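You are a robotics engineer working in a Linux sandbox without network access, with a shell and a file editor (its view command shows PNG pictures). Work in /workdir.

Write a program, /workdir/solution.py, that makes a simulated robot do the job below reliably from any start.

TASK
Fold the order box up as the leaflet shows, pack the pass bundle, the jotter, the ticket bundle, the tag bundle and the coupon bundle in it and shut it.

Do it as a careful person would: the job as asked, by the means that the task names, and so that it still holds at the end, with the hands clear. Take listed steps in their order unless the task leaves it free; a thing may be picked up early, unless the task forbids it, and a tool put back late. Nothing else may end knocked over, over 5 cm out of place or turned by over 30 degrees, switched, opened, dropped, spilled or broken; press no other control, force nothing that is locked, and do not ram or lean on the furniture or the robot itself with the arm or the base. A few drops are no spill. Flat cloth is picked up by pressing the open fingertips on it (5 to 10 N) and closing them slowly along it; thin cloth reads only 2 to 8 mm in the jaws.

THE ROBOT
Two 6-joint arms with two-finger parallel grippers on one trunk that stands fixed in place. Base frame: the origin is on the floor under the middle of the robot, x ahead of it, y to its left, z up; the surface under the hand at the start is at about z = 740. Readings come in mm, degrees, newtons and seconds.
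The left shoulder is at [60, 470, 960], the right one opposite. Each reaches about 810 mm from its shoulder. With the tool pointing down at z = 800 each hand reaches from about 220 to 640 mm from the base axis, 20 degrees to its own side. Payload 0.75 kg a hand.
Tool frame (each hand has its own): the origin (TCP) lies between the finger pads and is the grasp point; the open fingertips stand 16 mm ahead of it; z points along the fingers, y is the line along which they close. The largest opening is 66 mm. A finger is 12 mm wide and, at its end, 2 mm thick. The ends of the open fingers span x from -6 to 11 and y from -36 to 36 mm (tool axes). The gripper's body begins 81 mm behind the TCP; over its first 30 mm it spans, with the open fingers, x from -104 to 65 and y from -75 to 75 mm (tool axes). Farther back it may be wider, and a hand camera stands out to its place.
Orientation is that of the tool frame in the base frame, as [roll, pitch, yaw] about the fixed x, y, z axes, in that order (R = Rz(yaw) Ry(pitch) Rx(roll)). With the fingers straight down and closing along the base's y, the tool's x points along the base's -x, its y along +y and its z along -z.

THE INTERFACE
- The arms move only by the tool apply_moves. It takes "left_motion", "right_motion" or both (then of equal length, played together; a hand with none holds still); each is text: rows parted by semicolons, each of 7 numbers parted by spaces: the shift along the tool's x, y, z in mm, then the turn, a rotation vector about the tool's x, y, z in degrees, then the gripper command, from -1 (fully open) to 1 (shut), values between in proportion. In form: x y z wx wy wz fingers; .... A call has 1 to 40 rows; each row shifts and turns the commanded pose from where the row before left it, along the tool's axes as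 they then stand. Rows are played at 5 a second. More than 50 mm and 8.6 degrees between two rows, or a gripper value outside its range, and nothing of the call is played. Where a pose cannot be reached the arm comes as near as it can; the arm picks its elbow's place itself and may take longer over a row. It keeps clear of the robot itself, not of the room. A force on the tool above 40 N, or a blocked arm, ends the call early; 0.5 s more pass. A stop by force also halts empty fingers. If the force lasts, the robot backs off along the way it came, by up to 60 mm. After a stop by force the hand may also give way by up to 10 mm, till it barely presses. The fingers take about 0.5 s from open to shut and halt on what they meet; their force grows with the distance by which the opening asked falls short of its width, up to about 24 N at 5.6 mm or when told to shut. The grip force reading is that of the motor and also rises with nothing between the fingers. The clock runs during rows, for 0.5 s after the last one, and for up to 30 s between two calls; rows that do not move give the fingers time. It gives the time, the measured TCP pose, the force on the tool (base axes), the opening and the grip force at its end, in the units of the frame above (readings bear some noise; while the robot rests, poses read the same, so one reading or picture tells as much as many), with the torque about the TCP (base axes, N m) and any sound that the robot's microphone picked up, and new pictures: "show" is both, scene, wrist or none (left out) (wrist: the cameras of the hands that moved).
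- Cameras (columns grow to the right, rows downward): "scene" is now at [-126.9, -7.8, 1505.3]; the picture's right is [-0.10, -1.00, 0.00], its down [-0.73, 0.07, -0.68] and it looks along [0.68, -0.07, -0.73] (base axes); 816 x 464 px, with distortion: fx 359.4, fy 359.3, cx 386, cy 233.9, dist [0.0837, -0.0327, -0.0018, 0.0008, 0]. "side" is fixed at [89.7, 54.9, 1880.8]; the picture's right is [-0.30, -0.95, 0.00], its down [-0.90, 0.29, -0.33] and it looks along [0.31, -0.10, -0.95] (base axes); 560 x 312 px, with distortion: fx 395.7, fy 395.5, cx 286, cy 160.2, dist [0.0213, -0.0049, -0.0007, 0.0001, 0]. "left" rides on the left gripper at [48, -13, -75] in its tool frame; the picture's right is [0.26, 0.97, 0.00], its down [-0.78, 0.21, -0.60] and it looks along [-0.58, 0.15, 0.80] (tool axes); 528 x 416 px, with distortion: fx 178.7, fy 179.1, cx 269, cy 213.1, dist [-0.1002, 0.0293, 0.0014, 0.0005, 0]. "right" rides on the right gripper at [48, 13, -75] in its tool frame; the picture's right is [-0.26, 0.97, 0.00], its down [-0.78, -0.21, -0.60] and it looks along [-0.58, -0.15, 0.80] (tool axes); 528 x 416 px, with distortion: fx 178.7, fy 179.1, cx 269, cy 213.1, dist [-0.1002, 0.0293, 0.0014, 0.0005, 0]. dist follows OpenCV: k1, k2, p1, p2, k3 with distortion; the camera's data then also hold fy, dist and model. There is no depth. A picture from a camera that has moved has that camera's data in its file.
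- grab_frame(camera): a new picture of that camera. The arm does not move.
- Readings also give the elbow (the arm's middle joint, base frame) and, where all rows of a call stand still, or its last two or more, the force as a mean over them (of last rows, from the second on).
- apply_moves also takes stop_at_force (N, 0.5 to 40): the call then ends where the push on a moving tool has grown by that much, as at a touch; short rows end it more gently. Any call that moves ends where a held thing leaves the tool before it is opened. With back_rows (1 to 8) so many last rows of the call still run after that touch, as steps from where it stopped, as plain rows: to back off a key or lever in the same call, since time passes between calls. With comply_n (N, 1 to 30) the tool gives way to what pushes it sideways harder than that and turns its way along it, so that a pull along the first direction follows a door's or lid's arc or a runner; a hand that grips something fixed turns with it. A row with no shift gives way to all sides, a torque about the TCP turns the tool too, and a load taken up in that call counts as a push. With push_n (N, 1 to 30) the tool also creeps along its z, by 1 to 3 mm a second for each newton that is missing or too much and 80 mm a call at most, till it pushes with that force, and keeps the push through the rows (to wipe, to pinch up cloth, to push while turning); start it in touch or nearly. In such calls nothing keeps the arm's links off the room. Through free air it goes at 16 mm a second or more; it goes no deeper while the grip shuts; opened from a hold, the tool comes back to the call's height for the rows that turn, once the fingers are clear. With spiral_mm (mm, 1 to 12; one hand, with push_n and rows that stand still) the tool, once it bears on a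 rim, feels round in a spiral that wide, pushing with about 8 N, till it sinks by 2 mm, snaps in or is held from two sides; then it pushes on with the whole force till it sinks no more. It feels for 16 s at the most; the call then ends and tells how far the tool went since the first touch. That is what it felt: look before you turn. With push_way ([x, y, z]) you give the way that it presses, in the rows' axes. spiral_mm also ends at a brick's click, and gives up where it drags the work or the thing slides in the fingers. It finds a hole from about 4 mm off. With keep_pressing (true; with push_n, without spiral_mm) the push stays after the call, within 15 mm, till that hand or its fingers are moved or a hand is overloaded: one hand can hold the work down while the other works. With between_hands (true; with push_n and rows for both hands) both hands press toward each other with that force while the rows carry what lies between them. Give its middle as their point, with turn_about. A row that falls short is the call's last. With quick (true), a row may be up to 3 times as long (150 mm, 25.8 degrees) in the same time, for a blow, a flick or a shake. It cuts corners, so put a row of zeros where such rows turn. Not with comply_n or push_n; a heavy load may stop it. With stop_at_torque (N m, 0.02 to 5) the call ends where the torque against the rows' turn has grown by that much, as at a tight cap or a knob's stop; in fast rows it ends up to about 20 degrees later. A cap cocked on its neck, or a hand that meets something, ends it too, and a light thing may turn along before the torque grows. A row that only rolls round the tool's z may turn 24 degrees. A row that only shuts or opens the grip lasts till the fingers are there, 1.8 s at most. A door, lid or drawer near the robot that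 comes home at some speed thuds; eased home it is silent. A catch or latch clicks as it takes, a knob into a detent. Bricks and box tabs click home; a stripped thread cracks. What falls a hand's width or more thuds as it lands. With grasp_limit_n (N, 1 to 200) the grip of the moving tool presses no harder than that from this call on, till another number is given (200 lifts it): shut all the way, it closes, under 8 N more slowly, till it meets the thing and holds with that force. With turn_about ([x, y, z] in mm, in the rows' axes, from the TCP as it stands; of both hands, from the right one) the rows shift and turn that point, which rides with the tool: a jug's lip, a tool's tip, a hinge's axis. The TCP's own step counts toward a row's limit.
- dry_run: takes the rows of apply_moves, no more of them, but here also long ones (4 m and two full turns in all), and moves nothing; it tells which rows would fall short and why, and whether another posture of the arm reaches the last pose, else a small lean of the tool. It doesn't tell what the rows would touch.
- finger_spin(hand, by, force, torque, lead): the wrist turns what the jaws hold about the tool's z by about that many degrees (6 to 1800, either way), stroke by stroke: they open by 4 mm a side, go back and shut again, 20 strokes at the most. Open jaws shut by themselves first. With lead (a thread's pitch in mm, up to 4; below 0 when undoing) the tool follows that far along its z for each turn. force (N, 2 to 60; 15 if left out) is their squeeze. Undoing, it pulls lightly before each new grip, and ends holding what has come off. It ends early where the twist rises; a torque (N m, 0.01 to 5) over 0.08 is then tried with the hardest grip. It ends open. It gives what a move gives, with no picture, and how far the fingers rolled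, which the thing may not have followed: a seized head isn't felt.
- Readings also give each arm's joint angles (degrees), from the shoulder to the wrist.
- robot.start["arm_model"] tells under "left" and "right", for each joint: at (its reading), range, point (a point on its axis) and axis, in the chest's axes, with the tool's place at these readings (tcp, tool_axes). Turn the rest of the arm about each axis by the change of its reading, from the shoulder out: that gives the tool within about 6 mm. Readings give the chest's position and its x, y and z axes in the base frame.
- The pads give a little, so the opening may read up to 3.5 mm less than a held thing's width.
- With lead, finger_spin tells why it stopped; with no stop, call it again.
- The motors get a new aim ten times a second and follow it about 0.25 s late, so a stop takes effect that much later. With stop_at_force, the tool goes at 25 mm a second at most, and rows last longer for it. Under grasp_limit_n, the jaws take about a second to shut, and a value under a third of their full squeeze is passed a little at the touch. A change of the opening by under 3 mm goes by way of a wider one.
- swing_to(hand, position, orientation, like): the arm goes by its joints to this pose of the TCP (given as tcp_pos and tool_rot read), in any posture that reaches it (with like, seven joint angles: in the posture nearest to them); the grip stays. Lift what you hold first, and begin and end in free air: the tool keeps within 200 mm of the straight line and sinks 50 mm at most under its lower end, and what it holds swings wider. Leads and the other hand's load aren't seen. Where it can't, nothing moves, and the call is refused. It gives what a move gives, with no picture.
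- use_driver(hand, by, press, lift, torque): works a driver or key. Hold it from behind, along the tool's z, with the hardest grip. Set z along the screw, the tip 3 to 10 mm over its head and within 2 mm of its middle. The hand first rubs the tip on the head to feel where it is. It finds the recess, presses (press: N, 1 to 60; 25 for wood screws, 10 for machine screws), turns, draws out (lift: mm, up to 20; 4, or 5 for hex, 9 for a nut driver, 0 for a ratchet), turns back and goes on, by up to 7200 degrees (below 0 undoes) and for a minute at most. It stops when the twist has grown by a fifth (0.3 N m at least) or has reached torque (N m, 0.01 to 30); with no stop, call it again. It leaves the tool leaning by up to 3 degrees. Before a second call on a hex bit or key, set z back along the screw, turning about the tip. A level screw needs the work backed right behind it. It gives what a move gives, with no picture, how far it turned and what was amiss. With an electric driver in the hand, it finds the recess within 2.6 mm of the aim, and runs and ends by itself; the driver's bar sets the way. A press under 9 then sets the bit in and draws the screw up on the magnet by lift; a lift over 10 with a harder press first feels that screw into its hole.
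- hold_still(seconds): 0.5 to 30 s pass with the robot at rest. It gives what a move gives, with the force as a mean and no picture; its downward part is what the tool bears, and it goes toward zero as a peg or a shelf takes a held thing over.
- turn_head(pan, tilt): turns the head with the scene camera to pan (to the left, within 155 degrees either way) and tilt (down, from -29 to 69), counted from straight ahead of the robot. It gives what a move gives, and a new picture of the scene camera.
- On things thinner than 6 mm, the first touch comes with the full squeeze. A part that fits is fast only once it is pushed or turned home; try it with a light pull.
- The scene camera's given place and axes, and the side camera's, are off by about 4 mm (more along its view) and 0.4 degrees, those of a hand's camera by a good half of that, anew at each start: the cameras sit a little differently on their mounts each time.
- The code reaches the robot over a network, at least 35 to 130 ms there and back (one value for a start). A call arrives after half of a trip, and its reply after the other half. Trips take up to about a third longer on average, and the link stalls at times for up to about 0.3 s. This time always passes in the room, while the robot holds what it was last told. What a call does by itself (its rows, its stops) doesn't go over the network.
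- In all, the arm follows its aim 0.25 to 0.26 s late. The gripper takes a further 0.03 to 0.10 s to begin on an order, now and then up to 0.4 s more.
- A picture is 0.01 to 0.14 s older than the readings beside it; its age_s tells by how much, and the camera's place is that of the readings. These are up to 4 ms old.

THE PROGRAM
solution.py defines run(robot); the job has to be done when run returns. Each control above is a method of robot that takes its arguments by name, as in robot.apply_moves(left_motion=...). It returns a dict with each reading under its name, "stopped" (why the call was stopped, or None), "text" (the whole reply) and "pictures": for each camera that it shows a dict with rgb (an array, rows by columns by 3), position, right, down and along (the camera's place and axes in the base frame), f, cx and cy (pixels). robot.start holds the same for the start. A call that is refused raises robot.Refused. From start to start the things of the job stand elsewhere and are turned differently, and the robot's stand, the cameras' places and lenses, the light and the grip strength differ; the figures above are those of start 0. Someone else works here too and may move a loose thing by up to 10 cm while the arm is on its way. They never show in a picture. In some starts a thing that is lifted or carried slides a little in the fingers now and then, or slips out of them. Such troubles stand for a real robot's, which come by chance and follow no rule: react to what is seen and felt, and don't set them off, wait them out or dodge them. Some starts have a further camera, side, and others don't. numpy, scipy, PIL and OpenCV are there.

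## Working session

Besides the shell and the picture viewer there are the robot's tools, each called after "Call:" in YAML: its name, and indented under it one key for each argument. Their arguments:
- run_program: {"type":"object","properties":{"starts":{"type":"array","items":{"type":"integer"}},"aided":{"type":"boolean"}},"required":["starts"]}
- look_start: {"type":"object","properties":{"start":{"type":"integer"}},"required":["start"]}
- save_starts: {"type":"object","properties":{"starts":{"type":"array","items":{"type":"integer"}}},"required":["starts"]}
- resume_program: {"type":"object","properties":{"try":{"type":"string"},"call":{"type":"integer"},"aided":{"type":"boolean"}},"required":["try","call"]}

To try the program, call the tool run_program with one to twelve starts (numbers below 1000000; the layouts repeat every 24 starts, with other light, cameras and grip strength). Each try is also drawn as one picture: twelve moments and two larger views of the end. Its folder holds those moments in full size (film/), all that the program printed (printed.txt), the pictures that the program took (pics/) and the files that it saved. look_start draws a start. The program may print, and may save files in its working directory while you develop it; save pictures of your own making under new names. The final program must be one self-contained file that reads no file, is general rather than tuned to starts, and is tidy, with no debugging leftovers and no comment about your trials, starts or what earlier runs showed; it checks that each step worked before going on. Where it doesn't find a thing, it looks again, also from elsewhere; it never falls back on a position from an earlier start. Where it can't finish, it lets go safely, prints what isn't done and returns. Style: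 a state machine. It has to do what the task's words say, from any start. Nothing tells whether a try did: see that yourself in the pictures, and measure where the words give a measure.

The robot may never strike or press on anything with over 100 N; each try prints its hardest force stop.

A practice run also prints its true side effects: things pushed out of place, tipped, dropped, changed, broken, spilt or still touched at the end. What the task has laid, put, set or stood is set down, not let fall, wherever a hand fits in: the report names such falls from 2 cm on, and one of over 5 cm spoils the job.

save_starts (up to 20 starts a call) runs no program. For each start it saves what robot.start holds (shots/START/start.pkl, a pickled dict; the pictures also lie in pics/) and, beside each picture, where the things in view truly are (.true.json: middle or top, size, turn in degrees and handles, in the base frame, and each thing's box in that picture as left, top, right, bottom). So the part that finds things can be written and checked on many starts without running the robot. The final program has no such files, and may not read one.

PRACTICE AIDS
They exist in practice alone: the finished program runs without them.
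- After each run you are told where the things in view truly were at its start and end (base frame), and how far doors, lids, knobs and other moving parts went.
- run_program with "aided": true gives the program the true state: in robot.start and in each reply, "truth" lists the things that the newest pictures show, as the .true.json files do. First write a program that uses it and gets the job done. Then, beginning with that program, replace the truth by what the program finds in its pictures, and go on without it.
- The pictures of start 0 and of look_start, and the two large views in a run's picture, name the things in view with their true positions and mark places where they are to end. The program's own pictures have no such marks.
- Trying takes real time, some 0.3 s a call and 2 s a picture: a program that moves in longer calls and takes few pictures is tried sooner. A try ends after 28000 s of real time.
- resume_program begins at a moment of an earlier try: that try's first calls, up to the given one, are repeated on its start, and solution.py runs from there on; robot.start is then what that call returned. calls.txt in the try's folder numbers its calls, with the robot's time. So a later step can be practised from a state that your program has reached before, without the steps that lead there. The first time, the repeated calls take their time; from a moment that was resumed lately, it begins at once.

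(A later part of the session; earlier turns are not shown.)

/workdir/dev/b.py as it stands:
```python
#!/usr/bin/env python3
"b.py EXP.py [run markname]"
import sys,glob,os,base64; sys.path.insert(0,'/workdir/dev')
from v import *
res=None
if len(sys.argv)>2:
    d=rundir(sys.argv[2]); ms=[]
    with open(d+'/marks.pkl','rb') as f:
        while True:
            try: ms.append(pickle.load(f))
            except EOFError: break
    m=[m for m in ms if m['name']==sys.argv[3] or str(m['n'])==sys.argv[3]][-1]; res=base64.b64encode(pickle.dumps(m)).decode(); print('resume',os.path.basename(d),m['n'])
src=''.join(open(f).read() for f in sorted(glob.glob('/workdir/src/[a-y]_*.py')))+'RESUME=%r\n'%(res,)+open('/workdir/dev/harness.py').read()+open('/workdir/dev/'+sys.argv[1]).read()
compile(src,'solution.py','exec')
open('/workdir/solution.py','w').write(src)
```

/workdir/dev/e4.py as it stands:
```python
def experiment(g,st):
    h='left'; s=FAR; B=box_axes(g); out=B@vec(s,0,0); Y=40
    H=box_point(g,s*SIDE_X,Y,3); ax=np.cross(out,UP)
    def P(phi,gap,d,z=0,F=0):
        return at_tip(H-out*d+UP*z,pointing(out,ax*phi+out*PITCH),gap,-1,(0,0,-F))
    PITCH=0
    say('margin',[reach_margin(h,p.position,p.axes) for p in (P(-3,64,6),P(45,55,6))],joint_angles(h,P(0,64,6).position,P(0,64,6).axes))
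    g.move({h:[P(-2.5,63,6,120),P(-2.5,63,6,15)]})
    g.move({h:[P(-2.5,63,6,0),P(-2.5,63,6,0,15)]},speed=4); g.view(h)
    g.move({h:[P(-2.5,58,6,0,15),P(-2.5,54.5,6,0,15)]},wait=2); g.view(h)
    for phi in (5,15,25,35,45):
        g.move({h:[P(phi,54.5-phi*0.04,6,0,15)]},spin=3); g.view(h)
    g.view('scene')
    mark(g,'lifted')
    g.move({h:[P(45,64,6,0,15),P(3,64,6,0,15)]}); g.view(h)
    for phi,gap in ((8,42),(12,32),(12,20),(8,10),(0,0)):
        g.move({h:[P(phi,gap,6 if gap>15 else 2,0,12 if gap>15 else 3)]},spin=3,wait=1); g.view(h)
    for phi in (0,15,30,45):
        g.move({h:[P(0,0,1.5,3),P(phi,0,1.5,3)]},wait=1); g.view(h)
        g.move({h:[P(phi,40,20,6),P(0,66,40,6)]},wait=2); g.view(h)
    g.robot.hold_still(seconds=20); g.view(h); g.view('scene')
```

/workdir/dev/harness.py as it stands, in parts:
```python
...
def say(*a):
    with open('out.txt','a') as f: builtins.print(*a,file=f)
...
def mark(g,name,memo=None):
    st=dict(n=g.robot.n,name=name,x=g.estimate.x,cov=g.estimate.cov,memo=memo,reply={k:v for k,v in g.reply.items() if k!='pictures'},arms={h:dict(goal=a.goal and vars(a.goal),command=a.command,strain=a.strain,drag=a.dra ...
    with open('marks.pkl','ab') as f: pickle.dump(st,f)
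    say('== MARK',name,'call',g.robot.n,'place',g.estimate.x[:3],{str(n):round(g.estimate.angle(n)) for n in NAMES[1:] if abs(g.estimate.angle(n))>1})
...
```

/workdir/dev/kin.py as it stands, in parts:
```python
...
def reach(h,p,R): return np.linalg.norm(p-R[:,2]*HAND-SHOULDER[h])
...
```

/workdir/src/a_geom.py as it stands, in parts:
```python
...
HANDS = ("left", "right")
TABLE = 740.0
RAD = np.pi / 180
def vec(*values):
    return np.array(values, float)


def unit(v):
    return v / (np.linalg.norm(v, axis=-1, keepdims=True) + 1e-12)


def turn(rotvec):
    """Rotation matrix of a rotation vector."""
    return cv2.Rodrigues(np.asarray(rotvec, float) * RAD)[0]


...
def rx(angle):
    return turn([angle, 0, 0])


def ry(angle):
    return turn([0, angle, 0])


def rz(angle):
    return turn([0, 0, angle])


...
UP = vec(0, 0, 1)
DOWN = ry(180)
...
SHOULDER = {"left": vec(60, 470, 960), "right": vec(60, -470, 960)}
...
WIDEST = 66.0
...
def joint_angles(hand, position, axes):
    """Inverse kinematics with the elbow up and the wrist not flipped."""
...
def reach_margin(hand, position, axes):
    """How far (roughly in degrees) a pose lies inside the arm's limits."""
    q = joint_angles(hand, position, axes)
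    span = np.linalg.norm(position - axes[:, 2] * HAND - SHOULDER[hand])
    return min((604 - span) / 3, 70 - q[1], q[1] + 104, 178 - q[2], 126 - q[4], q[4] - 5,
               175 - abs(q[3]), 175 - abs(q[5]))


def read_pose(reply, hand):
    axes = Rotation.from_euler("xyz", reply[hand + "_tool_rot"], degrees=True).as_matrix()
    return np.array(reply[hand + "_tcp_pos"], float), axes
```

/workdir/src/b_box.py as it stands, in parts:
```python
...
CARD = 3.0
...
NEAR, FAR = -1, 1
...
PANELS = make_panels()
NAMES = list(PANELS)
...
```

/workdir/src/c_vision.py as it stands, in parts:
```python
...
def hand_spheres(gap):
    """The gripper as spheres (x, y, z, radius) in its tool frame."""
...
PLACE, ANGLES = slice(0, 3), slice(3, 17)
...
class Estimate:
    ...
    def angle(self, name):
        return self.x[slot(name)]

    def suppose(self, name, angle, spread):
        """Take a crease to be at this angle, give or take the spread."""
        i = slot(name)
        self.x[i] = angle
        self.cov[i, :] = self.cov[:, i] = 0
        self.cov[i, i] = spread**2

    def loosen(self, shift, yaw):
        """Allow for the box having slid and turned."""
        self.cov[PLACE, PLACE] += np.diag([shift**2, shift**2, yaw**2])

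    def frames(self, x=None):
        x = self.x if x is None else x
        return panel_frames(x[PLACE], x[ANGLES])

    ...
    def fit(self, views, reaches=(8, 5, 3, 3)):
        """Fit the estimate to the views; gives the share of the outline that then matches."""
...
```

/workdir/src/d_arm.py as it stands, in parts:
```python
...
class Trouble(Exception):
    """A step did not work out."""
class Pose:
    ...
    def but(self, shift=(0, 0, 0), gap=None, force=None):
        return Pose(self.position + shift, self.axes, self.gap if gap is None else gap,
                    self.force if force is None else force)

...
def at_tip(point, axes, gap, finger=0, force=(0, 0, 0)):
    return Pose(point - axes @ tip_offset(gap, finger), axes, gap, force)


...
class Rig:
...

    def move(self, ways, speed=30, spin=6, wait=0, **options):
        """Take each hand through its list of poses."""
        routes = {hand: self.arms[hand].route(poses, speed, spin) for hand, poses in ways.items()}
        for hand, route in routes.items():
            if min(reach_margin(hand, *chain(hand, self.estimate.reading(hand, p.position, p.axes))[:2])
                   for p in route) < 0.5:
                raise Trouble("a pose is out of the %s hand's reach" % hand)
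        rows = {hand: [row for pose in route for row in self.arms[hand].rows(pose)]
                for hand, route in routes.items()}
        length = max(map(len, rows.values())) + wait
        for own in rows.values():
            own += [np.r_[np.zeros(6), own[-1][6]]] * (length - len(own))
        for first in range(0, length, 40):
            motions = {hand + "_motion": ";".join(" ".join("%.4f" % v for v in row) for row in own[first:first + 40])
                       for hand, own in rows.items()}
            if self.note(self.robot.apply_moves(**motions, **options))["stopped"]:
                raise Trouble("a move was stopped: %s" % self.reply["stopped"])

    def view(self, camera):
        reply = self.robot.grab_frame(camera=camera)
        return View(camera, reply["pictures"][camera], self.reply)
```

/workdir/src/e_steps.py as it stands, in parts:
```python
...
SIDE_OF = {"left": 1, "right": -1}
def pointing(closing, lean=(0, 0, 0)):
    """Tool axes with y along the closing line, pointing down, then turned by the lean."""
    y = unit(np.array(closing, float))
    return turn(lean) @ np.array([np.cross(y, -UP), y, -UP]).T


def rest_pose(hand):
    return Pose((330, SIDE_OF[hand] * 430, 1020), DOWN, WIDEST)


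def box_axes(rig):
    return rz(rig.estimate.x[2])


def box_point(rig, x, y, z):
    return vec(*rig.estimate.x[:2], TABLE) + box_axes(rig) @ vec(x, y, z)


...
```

View /workdir/pics/m.png

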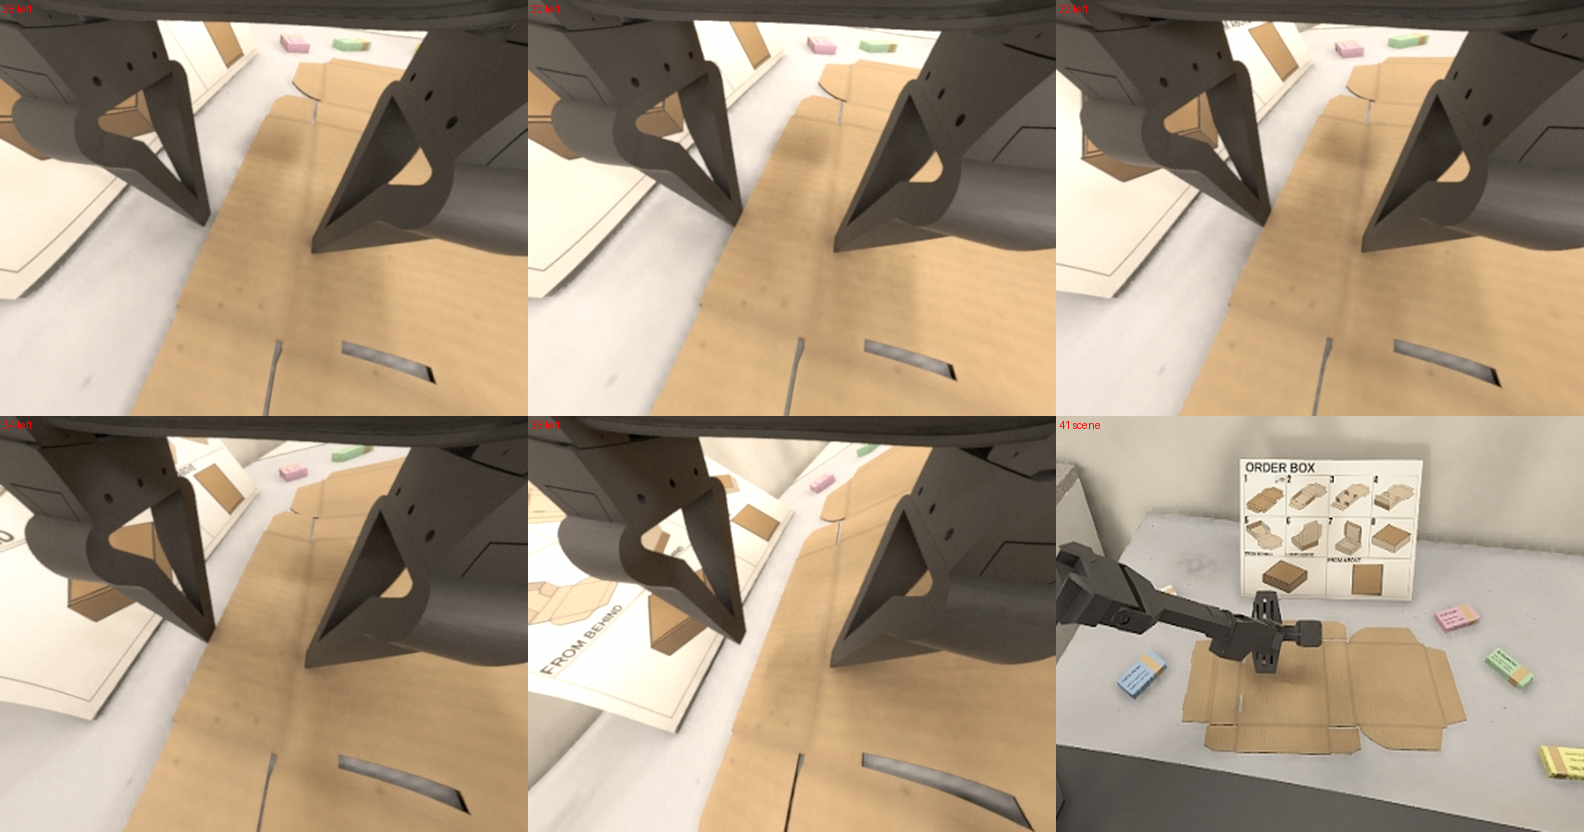

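```bash
cd /workdir/dev; python3 - <<'E'
s=open('e4.py').read()
a=s.index("    g.move({h:[P(-2.5,63,6,0)"); b=s.index("    g.view('scene')\n    mark")
s=s[:a]+"""    g.move({h:[P(-3,63,6,0),P(-3,63,6,0,22)]},speed=4)
    g.move({h:[P(-3,58,6,0,22),P(-3,52.5,6,0,22)]},wait=1); g.view(h)
    g.move({h:[P(25,51,6,0,22)]},spin=5); g.view(h)
    g.move({h:[P(45,49.5,6,0,22)]},spin=5); g.view(h)
"""+s[b:]
open('e4.py','w').write(s)
E
python3 b.py e4.py 14 cal
```

```text
resume 014_start2 25
```

Call:
resume_program:
  try: "runs/014_start2"
  call: 25
  aided: true

```text
start 2: the program ran to its end; ended at 106 s after 40 calls; force stops 0; side effects: none; picture: runs/016_start2/film.png
truly, at the start (base frame, mm): order box middle [411.0, 80.0, 741.0], turned -172.0 degrees; pass bundle middle [373.0, 376.0, 748.0], turned -28.0 degrees; order box inside top [411.0, 78.0, 743.0], turned -172.0 degrees; jotter middle [561.0, 384.0, 748.0], turned 42.0 degrees; ticket bundle middle [626.0, -300.0, 748.0], turned -62.0 degrees; tag bundle middle [332.0, -444.0, 748.0], turned 96.0 degrees; coupon bundle middle [509.0, -386.0, 748.0], turned -136.0 degrees; order box right lid wing middle [332.0, -166.0, 741.0], turned to 0.0 degrees (shut 90.0, open 0.0); order box right front ear middle [274.0, 180.0, 741.0], turned to -0.0 degrees (shut 90.0, open 0.0); order box right back ear middle [306.0, -52.0, 741.0], turned to 0.0 degrees (shut 90.0, open 0.0); order box right side middle [289.0, 63.0, 741.0], turned to 0.0 degrees (shut 90.0, open 0.0); order box front wall middle [394.0, 196.0, 741.0], turned to -0.0 degrees (shut 90.0, open 0.0); order box lid middle [442.0, -147.0, 741.0], turned to 0.0 degrees (shut 90.0, open 0.0); order box wall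 top middle [390.0, 225.0, 741.0], turned to -0.0 degrees (shut 90.0, open 0.0); order box back wall middle [427.0, -36.0, 741.0], turned to -0.0 degrees (shut 90.0, open 0.0); order box inner wall middle [387.0, 253.0, 741.0], turned to -0.0 degrees (shut 90.0, open 0.0)
truly, at the end (base frame, mm): order box middle [414.0, 56.0, 741.0], turned -168.0 degrees; pass bundle middle [373.0, 376.0, 748.0], turned -28.0 degrees; order box inside top [415.0, 54.0, 743.0], turned -168.0 degrees; jotter middle [561.0, 384.0, 748.0], turned 42.0 degrees; ticket bundle middle [626.0, -300.0, 748.0], turned -62.0 degrees; tag bundle middle [332.0, -444.0, 748.0], turned 96.0 degrees; coupon bundle middle [509.0, -386.0, 748.0], turned -136.0 degrees; order box left side middle [518.0, 78.0, 765.0], turned to 68.5 degrees (shut 90.0, open 0.0); order box left front ear middle [494.0, 193.0, 765.0], turned to -1.2 degrees (shut 90.0, open 0.0); order box front wall middle [390.0, 171.0, 742.0], turned to 0.2 degrees (shut 90.0, open 0.0); order box wall top middle [384.0, 199.0, 742.0], turned to -0.1 degrees (shut 90.0, open 0.0); order box inner wall middle [378.0, 227.0, 742.0], turned to -0.1 degrees (shut 90.0, open 0.0); order box left back ear middle [543.0, -36.0, 765.0], turned to -1.2 degrees (shut 90.0, open 0.0); order box back wall middle [439.0, -59.0, 741.0], turned to 0.0 degrees (shut 90.0, open 0.0); order box right side middle [295.0, 30.0, 742.0], turned to 0.4 degrees (shut 90.0, open 0.0); order box right front ear middle [270.0, 145.0, 742.0], turned to 0.5 degrees (shut 90.0, open 0.0)
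truly, parts that move: order box right lid wing turns from 90 (shut) to 0 (open) degrees: 0 at the start, 0 to 0 on the way, 0 at the end; order box right front ear turns from 90 (shut) to 0 (open) degrees: -0 at the start, -0 to 0.6 on the way, 0.5 at the end; order box right back ear turns from 90 (shut) to 0 (open) degrees: 0 at the start, 0 to 0 on the way, 0 at the end; order box right side turns from 90 (shut) to 0 (open) degrees: 0 at the start, 0 to 0.4 on the way, 0.4 at the end; order box front wall turns from 90 (shut) to 0 (open) degrees: -0 at the start, -0 to 0.6 on the way, 0.2 at the end; order box lid turns from 90 (shut) to 0 (open) degrees: 0 at the start, 0 to 0 on the way, 0 at the end; order box wall top turns from 90 (shut) to 0 (open) degrees: -0 at the start, -0.1 to -0 on the way, -0.1 at the end; order box back wall turns from 90 (shut) to 0 (open) degrees: -0 at the start, -0 to -0 on the way, 0 at the end
```

```bash
cd /workdir; cat runs/016_start2/out.txt | cut -c1-160
```

```text
margin [np.float64(5.654096628839923), np.float64(23.918413064617212)] [-36.2  61.4  46.5   0.   72.1  46.4]
26 t52 l tip [120.2  39.1  17.7] err [-1.8 -0.8  1.1] 0.1 F [ 1.7 -2.5  0.7] gap 63.0 0.0  
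27 t54 l tip [121.1  38.5   2.3] err [-1.  -1.5  0.9] 0.5 F [ 5.  -5.2 24.9] gap 63.0 0.1  
28 t55 l tip [118.2  41.5   2.3] err [1.4 1.6 0.7] 0.4 F [11.9 -8.6 15.6] gap 54.4 4.0  
   TRUTH 29 ['left'] ([410.0, 82.0, 741.0], 8.0, 0) {}
30 t57 l tip [113.8  43.   15. ] err [0.4 2.9 1.3] 0.8 F [ 5.7 -5.3 18. ] gap 52.9 6.0  
   TRUTH 31 ['left'] ([409.0, 82.0, 741.0], 9.0, 0) {'far side': 29.6}
32 t59 l tip [108.6  42.8  22.4] err [0.7 2.9 1.9] 0.4 F [ 3.1 -3.6 22.1] gap 50.4 5.3  
   TRUTH 33 ['left'] ([409.0, 82.0, 741.0], 9.0, 0) {'far side': 50.3}
   TRUTH 34 ['scene'] ([409.0, 82.0, 741.0], 9.0, 0) {'far side': 50.3}
== MARK lifted call 34 place [409.7  76.6   7.5] {}
35 t62 l tip [122.2  42.5   5.4] err [-0.3  2.4  0.7] 0.3 F [-2.9  2.4 14.6] gap 63.4 0.1  
   TRUTH 36 ['left'] ([408.0, 82.0, 741.0], 9.0, 0) {'far side': 21.4}
37 t63 l tip [117.1  42.7   8. ] err [5.7 2.8 2.1] 0.4 F [ 9.5 -7.4  8.9] gap 44.7 9.5  
   TRUTH 38 ['left'] ([408.0, 82.0, 741.0], 9.0, 0) {'far side': 27.2}
39 t65 l tip [115.   43.8  13.5] err [8.7 4.  7.1] 1.4 F [10.  -7.3 11.3] gap 36.8 16.2  
   TRUTH 40 ['left'] ([405.0, 82.0, 741.0], 9.0, 0) {'far side': 35.7}
41 t66 l tip [113.6  44.2  18.8] err [13.1  4.4 13.7] 2.4 F [ 6.2 -1.2 15.4] gap 27.5 26.0  
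   TRUTH 42 ['left'] ([403.0, 82.0, 741.0], 9.0, 0) {'far side': 42.4}
43 t68 l tip [114.7  44.   19.9] err [14.9  4.3 16.1] 2.6 F [-1.4  5.1 16.3] gap 23.5 32.8  
   TRUTH 44 ['left'] ([403.0, 82.0, 741.0], 9.0, 0) {'far side': 42.3}
45 t69 l tip [112.1  43.6  20.3] err [17.1  4.  17.3] 2.8 F [ 1.7  3.7 15.2] gap 19.1 29.4  
   TRUTH 46 ['left'] ([399.0, 82.0, 741.0], 9.0, 0) {'far side': 40.5}
47 t71 l tip [109.9  42.9  24.1] err [14.6  3.2 18.2] 2.5 F [ 4.1 -1.5  6. ] gap 15.3 29.2  
   TRUTH 48 ['left'] ([398.0, 82.0, 741.0], 9.0, 0) {'far side': 46.2}
49 t72 l tip [89.9 40.1 11.7] err [0.3 0.1 2.7] 0.3 F [ 0.4 -0.5 -1.9] gap 65.9 0.2  
   TRUTH 50 ['left'] ([391.0, 79.0, 741.0], 10.0, 0) {'far side': 20.5}
51 t74 l tip [95.8 32.3 25.5] err [ 0.5 -7.3 19.5] 1.8 F [ 0.  -2.1 11.7] gap 17.8 33.3  
   TRUTH 52 ['left'] ([380.0, 73.0, 741.0], 8.0, 0) {'far side': 40.4, 'front wall': 0.6}
53 t76 l tip [88.7 41.2  8.9] err [-0.9  1.1 -0.1] 0.3 F [-6.   7.2  1.5] gap 65.9 0.0  
   TRUTH 54 ['left'] ([379.0, 73.0, 741.0], 9.0, 0) {'far side': 22.1, 'front wall': 0.6}
55 t78 l tip [96.7 28.5 31.8] err [  1.3 -10.9  25.7] 2.5 F [-2.5 -0.5 14.8] gap 19.5 33.3  
   TRUTH 56 ['left'] ([394.0, 68.0, 741.0], 7.0, 0) {'far side': 66.7, 'front wall': 0.6, 'near front ear': 0.6}
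57 t80 l tip [88.6 41.5  8.3] err [-1.   1.5 -0.7] 0.2 F [-6.7  6.9  1.2] gap 65.9 0.0  
   TRUTH 58 ['left'] ([388.0, 67.0, 741.0], 7.0, 0) {'far side': 30.6}
59 t82 l tip [90.3 22.8 23.5] err [ -5.  -16.6  17.3] 2.3 F [-3.3 -2.1 15. ] gap 1.9 32.6  
   TRUTH 60 ['left'] ([432.0, 53.0, 741.0], 8.0, 0) {'far side': 136.4, 'far front ear': -1.7, 'far back ear': -1.6}
61 t85 l tip [88.9 41.5  8.9] err [-0.6  1.5 -0.1] 0.1 F [-6.7  6.8  1.7] gap 65.5 0.0  
   TRUTH 62 ['left'] ([414.0, 56.0, 741.0], 12.0, 0) {'far side': 68.5, 'far front ear': -1.2, 'far back ear': -1.2}
   TRUTH 64 ['left'] ([414.0, 56.0, 741.0], 12.0, 0) {'far side': 68.5, 'far front ear': -1.2, 'far back ear': -1.2}
   TRUTH 65 ['scene'] ([414.0, 56.0, 741.0], 12.0, 0) {'far side': 68.5, 'far front ear': -1.2, 'far back ear': -1.2}
```

```bash
cd /workdir/dev; cat >> ../src/e_steps.py <<'E'
WORK_PLACE = vec(385, 30, 0)


def roominess(hand, poses):
    return min(reach_margin(hand, p.position, p.axes) for p in poses)


def easiest(hand, ways):
    """Of several lists of poses, the one that lies best within reach."""
    def ease(poses):
        roll = max(abs(joint_angles(hand, p.position, p.axes)[5]) for p in poses)
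        return min(roominess(hand, poses), 8) - roll / 60
    return max(ways, key=ease)


def resting_on(point, axes, gap, force):
    """The pose in which the lowest corner of the fingertips lies level with the point."""
    return at_tip(point + UP * 5 * abs(axes[2, 0]), axes, gap, 0, (0, 0, -force))


def look(rig, *cameras, reaches=(8, 5, 3, 3)):
    match = rig.estimate.fit([rig.view(camera) for camera in cameras], reaches)
    say("  look %.2f" % match, len(rig.estimate.misses[0]), rig.estimate.x[:3],
        {str(n): round(rig.estimate.angle(n)) for n in NAMES[1:] if abs(rig.estimate.angle(n)) > 1})
    return match


def slide_box(rig, place):
    """Press two fingertips on the card and slide it over the table to the place."""
    estimate = rig.estimate
    start = estimate.x[PLACE].copy()
    options = []
    for hand in HANDS:
        for lean in (0, 12, 24):
            for y in (0, 60):
                spot = vec(0, SIDE_OF[hand] * y, CARD)
                poses = []
                for t in np.linspace(0, 1, 7):
                    now = start + (place - start) * t
                    d = (start + place) / 2 - SHOULDER[hand]
                    axes = rz(np.arctan2(d[1], d[0]) / RAD + (t - 0.5) * (place - start)[2]) @ ry(-lean) @ DOWN
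                    poses.append(resting_on(vec(*now[:2], TABLE) + rz(now[2]) @ spot, axes, WIDEST, 12))
                options.append((min(roominess(hand, poses), 8) - lean / 12 - y / 60, hand, poses))
    _, hand, poses = max(options, key=lambda option: option[0])
    first, last = poses[0].but(force=(0, 0, 0)), poses[-1].but(force=(0, 0, 0))
    rig.move({hand: [first.but(UP * 120), first.but(UP * 15)]})
    drag = unit(last.position - first.position) * 3.5
    rig.move({hand: [first, poses[0], *(p.but(force=p.force + drag) for p in poses[1:]), last, last.but(UP * 15)]},
             speed=8, spin=3)
    estimate.x[PLACE] = place
    estimate.loosen(8, 3)
    rig.move({hand: [last.but(UP * 120)]}, wait=1)
    look(rig, "scene", hand, reaches=(16, 10, 5, 3, 3))
    return hand


def hinge_frame(rig, name, along):
    """A point on the crease, and the directions outward, along the crease and up off the parent."""
    panel = PANELS[name]
    axes, origin = rig.estimate.frames()[panel.parent]
    axis = axes @ panel.axis
    return origin + axes @ (panel.hinge + abs(panel.axis) * along), np.cross(axes[:, 2], axis), axis, axes[:, 2]


def pinch_up(rig, hand, name, along, width, inset=6.0, pitch=0):
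    """Stand one fingertip behind the crease, pinch the flat panel's edge with the other and tip it up."""
    hinge, out, axis, _ = hinge_frame(rig, name, along)
    foot = hinge - out * inset + UP * (CARD / 2 + 5 * abs(np.sin(pitch * RAD)))
    span = width + inset

    def way(flip):
        def pose(tilt, gap, force=0, height=0):
            axes = turn(axis * tilt) @ pointing(out * flip, out * pitch)
            return at_tip(foot + UP * height, axes, min(gap, WIDEST), -flip, (0, 0, -force))
        return [pose(-3, span + 7, 0, 100), pose(-3, span + 7, 0, 15), pose(-3, span + 7), pose(-3, span + 7, 22),
                pose(-3, span, 22), pose(-3, span - 6, 22), pose(25, span - 8, 22), pose(48, span - 10, 22),
                pose(48, span + 7, 15), pose(48, span + 7), pose(48, span + 7, 0, 20), pose(10, WIDEST, 0, 100)]

    poses = easiest(hand, [way(1), way(-1)])
    rig.move({hand: poses[:2]})
    rig.move({hand: poses[2:4]}, speed=4)
    rig.move({hand: poses[4:6]}, wait=1)
    rig.move({hand: poses[6:8]}, spin=5)
    rig.view(hand)
    rig.move({hand: poses[8:]}, wait=1)
    rig.estimate.suppose(name, 20, 10)
    rig.estimate.loosen(3, 1.5)
    look(rig, "scene", hand, reaches=(12, 8, 5, 3, 3))


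E
cat >> harness.py <<'E'
def clearance(pl,pr):
    S=[]
    for p in (pl,pr):
        l=np.vstack([hand_spheres(p.gap),(50,0,-80,26)]); S.append(np.c_[p.position+l[:,:3]@p.axes.T,l[:,3]])
    return (np.linalg.norm(S[0][:,None,:3]-S[1][None,:,:3],axis=2)-S[0][:,3:]-S[1][:,3]).min()
E
cat > e5.py <<'E'
def sweep(g,hand,name,along,width,a0,a1,pitch):
    hinge,out,axis,up=hinge_frame(g,name,along)
    def way(flip):
        axes=pointing(out*flip,out*pitch); poses=[]
        for a in [a0,*np.arange(a0+6,a1,8),a1]:
            d=turn(axis*a)@out; n=-turn(axis*a)@up
            if a<105: p=hinge+d*(width-(2 if a<60 else 0))+n*1.5-up*11+out*5
            else: p=hinge+d*(width-11)+n*2.5+out*2
            poses.append(at_tip(p,axes,0))
        return [poses[0].but(out*8+UP*90),poses[0].but(out*8)]+poses
    return easiest(hand,[way(1),way(-1)])
def experiment(g,st):
    E=g.estimate
    h=slide_box(g,WORK_PLACE); g.move({h:[rest_pose(h)]}); mark(g,'placed')
    pinch_up(g,'left',('side',FAR),50,51); mark(g,'pinched')
    B=box_axes(g)
    hold=resting_on(box_point(g,-55,0,3),B@rx(15)@ry(-15)@pointing((0,-1,0)),30,22)
    P=sweep(g,'left',('side',FAR),25,51,E.angle(('side',FAR)),178,0); P2=[sweep(g,'left',('side',FAR),25,51,E.angle(('side',FAR)),178,p) for p in (-15,15)]
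    P=max(P2,key=lambda p:roominess('left',p))
    say('room',roominess('left',P),roominess('right',[hold]),min(clearance(p,hold) for p in P))
    free=hold.but(force=(0,0,0))
    g.move({'right':[free.but(UP*100),free.but(UP*15)],'left':P[:2]})
    g.move({'right':[free,hold]},speed=4)
    for i in range(2,len(P),3):
        g.move({'left':P[i:i+3]},speed=8); g.view('left')
    g.move({'left':[P[-1].but(force=(0,0,-15))]}); g.view('left'); g.view('scene')
    g.move({'left':P[::-1][:12]+[P[-12].but(B@vec(20,0,0)),P[-12].but(B@vec(20,0,60))]},speed=10); g.view('left'); mark(g,'swept')
    g.move({'left':[at_tip(box_point(g,70,25,90),P[0].axes,0),at_tip(box_point(g,70,25,38),P[0].axes,0)]})
    for a in (60,30,5):
        g.move({'left':[at_tip(box_point(g,96.5+38*np.cos(b*RAD)-4,25,3+38*np.sin(b*RAD)),P[0].axes,0) for b in (a+20,a+10,a)]},speed=8); g.view('left')
    g.move({'left':[at_tip(box_point(g,96.5+38*np.cos(b*RAD)-4,25,3+38*np.sin(b*RAD)),P[0].axes,0) for b in (20,40,60,80,100,120)]},speed=8); g.view('left')
E
python3 b.py e5.py 14 cal
```

```text
resume 014_start2 25
```

Call:
resume_program:
  try: "runs/014_start2"
  call: 25
  aided: true

```text
start 2: the program ran to its end; ended at 74 s after 10 calls; force stops 0; side effects: order box is still touched; order box left side is still touched; picture: runs/017_start2/film.png
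truly, at the start (base frame, mm): order box middle [411.0, 80.0, 741.0], turned -172.0 degrees; pass bundle middle [373.0, 376.0, 748.0], turned -28.0 degrees; order box inside top [411.0, 78.0, 743.0], turned -172.0 degrees; jotter middle [561.0, 384.0, 748.0], turned 42.0 degrees; ticket bundle middle [626.0, -300.0, 748.0], turned -62.0 degrees; tag bundle middle [332.0, -444.0, 748.0], turned 96.0 degrees; coupon bundle middle [509.0, -386.0, 748.0], turned -136.0 degrees; order box right lid wing middle [332.0, -166.0, 741.0], turned to 0.0 degrees (shut 90.0, open 0.0); order box right front ear middle [274.0, 180.0, 741.0], turned to -0.0 degrees (shut 90.0, open 0.0); order box right back ear middle [306.0, -52.0, 741.0], turned to 0.0 degrees (shut 90.0, open 0.0); order box right side middle [289.0, 63.0, 741.0], turned to 0.0 degrees (shut 90.0, open 0.0); order box front wall middle [394.0, 196.0, 741.0], turned to -0.0 degrees (shut 90.0, open 0.0); order box lid middle [442.0, -147.0, 741.0], turned to 0.0 degrees (shut 90.0, open 0.0); order box wall top middle [390.0, 225.0, 741.0], turned to -0.0 degrees (shut 90.0, open 0.0); order box back wall middle [427.0, -36.0, 741.0], turned to -0.0 degrees (shut 90.0, open 0.0); order box inner wall middle [387.0, 253.0, 741.0], turned to -0.0 degrees (shut 90.0, open 0.0)
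truly, at the end (base frame, mm): order box middle [385.0, 41.0, 741.0], turned -171.0 degrees; pass bundle middle [373.0, 376.0, 748.0], turned -28.0 degrees; order box inside top [385.0, 40.0, 743.0], turned -171.0 degrees; jotter middle [561.0, 384.0, 748.0], turned 42.0 degrees; ticket bundle middle [626.0, -300.0, 748.0], turned -62.0 degrees; tag bundle middle [332.0, -444.0, 748.0], turned 96.0 degrees; coupon bundle middle [509.0, -386.0, 748.0], turned -136.0 degrees; order box left side middle [505.0, 59.0, 749.0], turned to 16.2 degrees (shut 90.0, open 0.0); order box left front ear middle [487.0, 175.0, 749.0], turned to 0.1 degrees (shut 90.0, open 0.0); order box front wall middle [368.0, 157.0, 742.0], turned to 0.3 degrees (shut 90.0, open 0.0); order box wall top middle [363.0, 186.0, 742.0], turned to -0.0 degrees (shut 90.0, open 0.0); order box inner wall middle [359.0, 214.0, 742.0], turned to -0.0 degrees (shut 90.0, open 0.0); order box left back ear middle [522.0, -56.0, 749.0], turned to 0.3 degrees (shut 90.0, open 0.0); order box back wall middle [403.0, -75.0, 742.0], turned to 0.0 degrees (shut 90.0, open 0.0); order box right side middle [264.0, 23.0, 742.0], turned to 0.2 degrees (shut 90.0, open 0.0); order box right front ear middle [247.0, 139.0, 742.0], turned to 0.1 degrees (shut 90.0, open 0.0)
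truly, parts that move: order box right lid wing turns from 90 (shut) to 0 (open) degrees: 0 at the start, 0 to 0.1 on the way, 0.1 at the end; order box right front ear turns from 90 (shut) to 0 (open) degrees: -0 at the start, -0 to 0.1 on the way, 0.1 at the end; order box right back ear turns from 90 (shut) to 0 (open) degrees: 0 at the start, 0 to 0.2 on the way, 0.2 at the end; order box right side turns from 90 (shut) to 0 (open) degrees: 0 at the start, 0 to 0.2 on the way, 0.2 at the end; order box front wall turns from 90 (shut) to 0 (open) degrees: -0 at the start, -0 to 0.3 on the way, 0.3 at the end; order box lid turns from 90 (shut) to 0 (open) degrees: 0 at the start, 0 to 0 on the way, -0 at the end; order box wall top turns from 90 (shut) to 0 (open) degrees: -0 at the start, -0 to -0 on the way, -0 at the end; order box back wall turns from 90 (shut) to 0 (open) degrees: -0 at the start, -0 to -0 on the way, 0 at the end
```

```bash
cd /workdir; cat runs/017_start2/out.txt | cut -c1-160
```

```text
26 t52 l tip [-0.9  0.6 16.9] err [-0.9  0.6 -1.1] 0.3 F [ 1.1 -2.4  0.7] gap 65.9 0.0  
27 t57 l tip [-30.  -42.1  17.6] err [ 0.5  0.9 -0.4] 0.1 F [ 1.5 -2.4 -3.3] gap 65.9 0.1  
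28 t58 l tip [ -0.2   1.6 122.1] err [-0.2  1.5 -0.9] 0.4 F [ 0.1 -0.8 -3.8] gap 65.9 0.1  
   TRUTH 29 ['scene'] ([387.0, 40.0, 741.0], 7.0, 0) {}
   TRUTH 30 ['left'] ([387.0, 40.0, 741.0], 7.0, 0) {}
  look 0.97 366 [385.9  37.    6.9] {}
31 t62 l tip [ -8.5 399.2 263.9] err [ 3.   2.  -0.1] 0.2 F [ 4.3 -1.3  1.1] gap 65.9 0.1  
== MARK placed call 31 place [385.9  37.    6.9] {}
32 t66 l tip [121.7  50.3  16.9] err [-0.7  0.3  0.5] 0.1 F [-0.8 -0.   1.5] gap 65.9 0.0  
33 t69 l tip [122.2  50.1   2.6] err [-0.4  0.1  1.2] 0.3 F [-2.4  4.7 22.3] gap 65.9 0.1  
34 t71 l tip [120.8  51.8   2.6] err [4.7 1.9 0.9] 0.6 F [ 8.1 -6.2 16.7] gap 53.5 9.6  
35 t74 l tip [110.   55.2  21.2] err [3.9 5.  0.9] 0.9 F [0.5 0.2 3.6] gap 46.2 0.1 stopped in row 11 (left hand): the held thing left the tool; the commanded p
Traceback (most recent call last):
  File "solution.py", line 813, in run
    try: experiment(g,st)
         ~~~~~~~~~~^^^^^^
  File "solution.py", line 834, in experiment
    pinch_up(g,'left',('side',FAR),50,51); mark(g,'pinched')
    ~~~~~~~~^^^^^^^^^^^^^^^^^^^^^^^^^^^^^
  File "solution.py", line 763, in pinch_up
    rig.move({hand: poses[6:8]}, spin=5)
    ~~~~~~~~^^^^^^^^^^^^^^^^^^^^^^^^^^^^
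  File "solution.py", line 619, in move
    raise Trouble("a move was stopped: %s" % self.reply["stopped"])
<run_path>.Trouble: a move was stopped: stopped in row 11 (left hand): the held thing left the tool; the commanded pose is now the measured one
```

```bash
cd /workdir/dev; python3 - <<'E'
p='/workdir/src/d_arm.py'; s=open(p).read()
s=s.replace('''    def move(self, ways, speed=30, spin=6, wait=0, **options):
        """Take each hand through its list of poses."""''','''    def move(self, ways, speed=30, spin=6, wait=0, may_stop=False, **options):
        """Take each hand through its list of poses; gives whether the move was stopped."""''')
s=s.replace('''                raise Trouble("a move was stopped: %s" % self.reply["stopped"])
''','''                for hand in ways:
                    self.arms[hand].command = read_pose(self.reply, hand)
                    self.arms[hand].goal = self.now(hand)
                if may_stop:
                    return True
                raise Trouble("a move was stopped: %s" % self.reply["stopped"])
        return False
''')
open(p,'w').write(s)
p='/workdir/src/e_steps.py'; s=open(p).read()
a=s.index("def slide_box"); b=s.index("def hinge_frame")
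s=s[:a]+'''def slide_box(rig, place):
    """Press a fingertip of each hand on the flat blank and slide it over the table to the place."""
    estimate = rig.estimate
    start = estimate.x[PLACE].copy()
    count = 2 + int(max(np.linalg.norm((place - start)[:2]) / 10, abs(place - start)[2] / 2.5))
    ways = {}
    for hand, y in (("left", 120), ("right", -200)):
        places = [start + (place - start) * t for t in np.linspace(0, 1, count)]
        points = [vec(*p[:2], TABLE) + rz(p[2]) @ vec(0, y, CARD) for p in places]
        d = np.mean(points, 0) - SHOULDER[hand]
        drag = unit(points[-1] - points[0]) * 3
        options = [[resting_on(point, rz(np.arctan2(d[1], d[0]) / RAD) @ ry(-lean) @ DOWN, 0, 10) for point in points]
                   for lean in (10, 20, 35)]
        poses = easiest(hand, options)
        ways[hand] = [poses[0]] + [p.but(force=p.force + drag) for p in poses[1:]]
    first = {hand: poses[0].but(force=(0, 0, 0)) for hand, poses in ways.items()}
    last = {hand: poses[-1].but(force=(0, 0, 0)) for hand, poses in ways.items()}
    rig.move({hand: [pose.but(UP * 120), pose.but(UP * 15)] for hand, pose in first.items()})
    rig.move({hand: [first[hand], ways[hand][0]] for hand in HANDS}, speed=5)
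    rig.move({hand: ways[hand][1:] + [last[hand], last[hand].but(UP * 15)] for hand in HANDS})
    estimate.x[PLACE] = place
    estimate.loosen(8, 3)
    rig.move({hand: [pose.but(UP * 120)] for hand, pose in last.items()}, wait=1)
    look(rig, "scene", *HANDS, reaches=(16, 10, 5, 3, 3))


'''+s[b:]
s=s.replace('''pose(25, span - 8, 22), pose(48, span - 10, 22),
                pose(48, span + 7, 15), pose(48, span + 7), pose(48, span + 7, 0, 20), pose(10, WIDEST, 0, 100)]''','''pose(15, span - 7.5, 22), pose(35, span - 9.5, 22),
                pose(35, span + 7, 15), pose(35, span + 7), pose(35, span + 7, 0, 20), pose(10, WIDEST, 0, 100)]''')
s=s.replace("poses[6:8]}, spin=5)","poses[6:8]}, spin=5, may_stop=True)")
open(p,'w').write(s)
s=open('e5.py').read()
s=s.replace("h=slide_box(g,WORK_PLACE); g.move({h:[rest_pose(h)]}); mark","slide_box(g,WORK_PLACE); mark")
open('e5.py','w').write(s)
E
python3 b.py e5.py 14 cal
```

```text
resume 014_start2 25
```

Call:
resume_program:
  try: "runs/014_start2"
  call: 25
  aided: true

```text
start 2: the program ran to its end; ended at 57 s after 7 calls; force stops 0; side effects: none; picture: runs/018_start2/film.png
truly, at the start (base frame, mm): order box middle [411.0, 80.0, 741.0], turned -172.0 degrees; pass bundle middle [373.0, 376.0, 748.0], turned -28.0 degrees; order box inside top [411.0, 78.0, 743.0], turned -172.0 degrees; jotter middle [561.0, 384.0, 748.0], turned 42.0 degrees; ticket bundle middle [626.0, -300.0, 748.0], turned -62.0 degrees; tag bundle middle [332.0, -444.0, 748.0], turned 96.0 degrees; coupon bundle middle [509.0, -386.0, 748.0], turned -136.0 degrees; order box right lid wing middle [332.0, -166.0, 741.0], turned to 0.0 degrees (shut 90.0, open 0.0); order box right front ear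 middle [274.0, 180.0, 741.0], turned to -0.0 degrees (shut 90.0, open 0.0); order box right back ear middle [306.0, -52.0, 741.0], turned to 0.0 degrees (shut 90.0, open 0.0); order box right side middle [289.0, 63.0, 741.0], turned to 0.0 degrees (shut 90.0, open 0.0); order box front wall middle [394.0, 196.0, 741.0], turned to -0.0 degrees (shut 90.0, open 0.0); order box lid middle [442.0, -147.0, 741.0], turned to 0.0 degrees (shut 90.0, open 0.0); order box wall top middle [390.0, 225.0, 741.0], turned to -0.0 degrees (shut 90.0, open 0.0); order box back wall middle [427.0, -36.0, 741.0], turned to -0.0 degrees (shut 90.0, open 0.0); order box inner wall middle [387.0, 253.0, 741.0], turned to -0.0 degrees (shut 90.0, open 0.0)
truly, at the end (base frame, mm): order box middle [393.0, 41.0, 742.0], turned -177.0 degrees; pass bundle middle [373.0, 376.0, 748.0], turned -28.0 degrees; order box inside top [393.0, 40.0, 743.0], turned -177.0 degrees; jotter middle [561.0, 384.0, 748.0], turned 42.0 degrees; ticket bundle middle [626.0, -300.0, 748.0], turned -62.0 degrees; tag bundle middle [332.0, -444.0, 748.0], turned 96.0 degrees; coupon bundle middle [509.0, -386.0, 748.0], turned -136.0 degrees; order box front wall middle [388.0, 158.0, 742.0], turned to -0.0 degrees (shut 90.0, open 0.0); order box lid middle [403.0, -188.0, 741.0], turned to 0.0 degrees (shut 90.0, open 0.0); order box wall top middle [386.0, 187.0, 742.0], turned to 0.9 degrees (shut 90.0, open 0.0); order box inner wall middle [385.0, 216.0, 742.0], turned to 0.0 degrees (shut 90.0, open 0.0); order box back wall middle [398.0, -76.0, 742.0], turned to -0.0 degrees (shut 90.0, open 0.0); order box right lid wing middle [291.0, -196.0, 742.0], turned to 0.2 degrees (shut 90.0, open 0.0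); order box right front ear middle [266.0, 153.0, 742.0], turned to 0.1 degrees (shut 90.0, open 0.0); order box left front ear middle [510.0, 164.0, 742.0], turned to 0.0 degrees (shut 90.0, open 0.0); order box left lid wing middle [515.0, -186.0, 742.0], turned to 0.3 degrees (shut 90.0, open 0.0)
truly, parts that move: order box right lid wing turns from 90 (shut) to 0 (open) degrees: 0 at the start, 0 to 0.2 on the way, 0.2 at the end; order box right front ear turns from 90 (shut) to 0 (open) degrees: -0 at the start, -0 to 0.1 on the way, 0.1 at the end; order box right back ear turns from 90 (shut) to 0 (open) degrees: 0 at the start, 0 to 0 on the way, 0 at the end; order box right side turns from 90 (shut) to 0 (open) degrees: 0 at the start, 0 to 0 on the way, 0 at the end; order box front wall turns from 90 (shut) to 0 (open) degrees: -0 at the start, -0 to -0 on the way, -0 at the end; order box lid turns from 90 (shut) to 0 (open) degrees: 0 at the start, 0 to 0 on the way, 0 at the end; order box wall top turns from 90 (shut) to 0 (open) degrees: -0 at the start, -0 to 0.9 on the way, 0.9 at the end; order box back wall turns from 90 (shut) to 0 (open) degrees: -0 at the start, -0 to -0 on the way, -0 at the end
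```

```bash
cd /workdir; cat runs/018_start2/out.txt | cut -c1-160
```

```text
26 t52 l tip [ -0.8 119.2  18.6] err [-0.7 -0.9 -0.3] 0.2 F [ 0.5 -1.3  1. ] gap 0.0 24.3  
26 t52 r tip [  -2.1 -199.3   18.4] err [-2.1  0.7 -0.4] 0.6 F [ 1.1 -0.   1.2] gap 0.0 25.6  
27 t53 l tip [ -1.4 120.6   4.2] err [-1.4  0.6  0.3] 0.0 F [ 3.8 -2.7  9.1] gap 0.0 24.5  
27 t53 r tip [  -1.9 -199.6    3.5] err [-1.9  0.4 -0.3] 0.5 F [ 1.8  1.7 15. ] gap 0.0 25.7  
28 t56 l tip [-14.7  75.8  19.2] err [ 0.1 -0.1  0.3] 0.3 F [ 0.9 -1.1 -3.1] gap 0.0 24.4  
28 t56 r tip [ -54.6 -240.9   19.7] err [1.8 0.4 0.8] 0.6 F [ 2.8  1.9 -3.9] gap 0.0 25.8  
29 t57 l tip [ -0.1 121.1 124.1] err [-0.1  1.1  0.2] 0.1 F [ 1.1 -0.3 -3.2] gap 0.0 24.0  
29 t57 r tip [  -0.4 -200.3  123.8] err [-0.4 -0.3 -0.1] 0.5 F [-0.1  0.2 -3.5] gap 0.0 25.6  
   TRUTH 30 ['scene'] ([393.0, 41.0, 742.0], 3.0, 0) {'wall top': 0.9}
   TRUTH 31 ['left'] ([393.0, 41.0, 742.0], 3.0, 0) {'wall top': 0.9}
   TRUTH 32 ['right'] ([393.0, 41.0, 742.0], 3.0, 0) {'wall top': 0.9}
  look 0.93 529 [391.4  37.7   2.1] {}
== MARK placed call 32 place [391.4  37.7   2.1] {}
Traceback (most recent call last):
  File "solution.py", line 816, in run
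    try: experiment(g,st)
         ~~~~~~~~~~^^^^^^
  File "solution.py", line 837, in experiment
    pinch_up(g,'left',('side',FAR),50,51); mark(g,'pinched')
    ~~~~~~~~^^^^^^^^^^^^^^^^^^^^^^^^^^^^^
  File "solution.py", line 763, in pinch_up
    rig.move({hand: poses[:2]})
    ~~~~~~~~^^^^^^^^^^^^^^^^^^^
  File "solution.py", line 609, in move
    raise Trouble("a pose is out of the %s hand's reach" % hand)
<run_path>.Trouble: a pose is out of the left hand's reach
```

```bash
cd /workdir/dev; python3 - <<'E'
p='/workdir/src/e_steps.py'; s=open(p).read()
s=s.replace('''        return min(roominess(hand, poses), 8) - roll / 60
''','''        lean = np.arccos(-poses[0].axes[2, 2]) / RAD
        return min(roominess(hand, poses), 6) - roll / 90 - lean / 12
''')
s=s.replace("inset=6.0, pitch=0):","inset=6.0):")
s=s.replace('''    foot = hinge - out * inset + UP * (CARD / 2 + 5 * abs(np.sin(pitch * RAD)))
    span = width + inset

    def way(flip):
''','''    span = width + inset

    def way(flip, pitch):
        foot = hinge - out * inset + UP * (CARD / 2 + 5 * abs(np.sin(pitch * RAD)))

''')
s=s.replace("[way(1), way(-1)])","[way(flip, pitch) for flip in (1, -1) for pitch in (0, 8, -8, 16, -16)])")
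s=s.replace('''    rig.move({hand: ways[hand][1:] + [last[hand], last[hand].but(UP * 15)] for hand in HANDS})
''','''    rig.move({hand: poses[1:] for hand, poses in ways.items()})
    lags = {hand: (last[hand].position - rig.now(hand).position) * (1, 1, 0) for hand in HANDS}
    rig.move({hand: [ways[hand][-1].but(lags[hand])] for hand in HANDS}, speed=4)
    rig.move({hand: [pose, pose.but(UP * 15)] for hand, pose in last.items()})
''')
open(p,'w').write(s)
E
python3 b.py e5.py 14 cal
```

```text
resume 014_start2 25
```

Call:
resume_program:
  try: "runs/014_start2"
  call: 25
  aided: true

```text
start 2: the program ran to its end; ended at 71 s after 17 calls; force stops 0; side effects: none; picture: runs/019_start2/film.png
truly, at the start (base frame, mm): order box middle [411.0, 80.0, 741.0], turned -172.0 degrees; pass bundle middle [373.0, 376.0, 748.0], turned -28.0 degrees; order box inside top [411.0, 78.0, 743.0], turned -172.0 degrees; jotter middle [561.0, 384.0, 748.0], turned 42.0 degrees; ticket bundle middle [626.0, -300.0, 748.0], turned -62.0 degrees; tag bundle middle [332.0, -444.0, 748.0], turned 96.0 degrees; coupon bundle middle [509.0, -386.0, 748.0], turned -136.0 degrees; order box right lid wing middle [332.0, -166.0, 741.0], turned to 0.0 degrees (shut 90.0, open 0.0); order box right front ear middle [274.0, 180.0, 741.0], turned to -0.0 degrees (shut 90.0, open 0.0); order box right back ear middle [306.0, -52.0, 741.0], turned to 0.0 degrees (shut 90.0, open 0.0); order box right side middle [289.0, 63.0, 741.0], turned to 0.0 degrees (shut 90.0, open 0.0); order box front wall middle [394.0, 196.0, 741.0], turned to -0.0 degrees (shut 90.0, open 0.0); order box lid middle [442.0, -147.0, 741.0], turned to 0.0 degrees (shut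 90.0, open 0.0); order box wall top middle [390.0, 225.0, 741.0], turned to -0.0 degrees (shut 90.0, open 0.0); order box back wall middle [427.0, -36.0, 741.0], turned to -0.0 degrees (shut 90.0, open 0.0); order box inner wall middle [387.0, 253.0, 741.0], turned to -0.0 degrees (shut 90.0, open 0.0)
truly, at the end (base frame, mm): order box middle [392.0, 39.0, 741.0], turned -177.0 degrees; pass bundle middle [373.0, 376.0, 748.0], turned -28.0 degrees; order box inside top [392.0, 37.0, 743.0], turned -177.0 degrees; jotter middle [561.0, 384.0, 748.0], turned 42.0 degrees; ticket bundle middle [626.0, -300.0, 748.0], turned -62.0 degrees; tag bundle middle [332.0, -444.0, 748.0], turned 96.0 degrees; coupon bundle middle [509.0, -386.0, 748.0], turned -136.0 degrees; order box left side middle [513.0, 46.0, 748.0], turned to 14.2 degrees (shut 90.0, open 0.0); order box left front ear middle [506.0, 163.0, 748.0], turned to 0.1 degrees (shut 90.0, open 0.0); order box lid middle [405.0, -190.0, 741.0], turned to -0.0 degrees (shut 90.0, open 0.0); order box back wall middle [398.0, -78.0, 741.0], turned to -0.0 degrees (shut 90.0, open 0.0); order box right lid wing middle [293.0, -200.0, 742.0], turned to 0.3 degrees (shut 90.0, open 0.0); order box front wall middle [385.0, 156.0, 742.0], turned to 0.7 degrees (shut 90.0, open 0.0); order box left lid wing middle [516.0, -187.0, 742.0], turned to 0.3 degrees (shut 90.0, open 0.0); order box lid flap middle [410.0, -297.0, 742.0], turned to 0.1 degrees (shut 90.0, open 0.0); order box right back ear middle [277.0, -84.0, 742.0], turned to 0.0 degrees (shut 90.0, open 0.0)
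truly, parts that move: order box right lid wing turns from 90 (shut) to 0 (open) degrees: 0 at the start, 0 to 0.3 on the way, 0.3 at the end; order box right front ear turns from 90 (shut) to 0 (open) degrees: -0 at the start, -0 to 0.1 on the way, 0.1 at the end; order box right back ear turns from 90 (shut) to 0 (open) degrees: 0 at the start, 0 to 0 on the way, 0 at the end; order box right side turns from 90 (shut) to 0 (open) degrees: 0 at the start, 0 to 0 on the way, 0 at the end; order box front wall turns from 90 (shut) to 0 (open) degrees: -0 at the start, -0.1 to 0.7 on the way, 0.7 at the end; order box lid turns from 90 (shut) to 0 (open) degrees: 0 at the start, 0 to 0.1 on the way, -0 at the end; order box wall top turns from 90 (shut) to 0 (open) degrees: -0 at the start, -0 to 1.2 on the way, 1 at the end; order box back wall turns from 90 (shut) to 0 (open) degrees: -0 at the start, -0.1 to -0 on the way, -0 at the end
```

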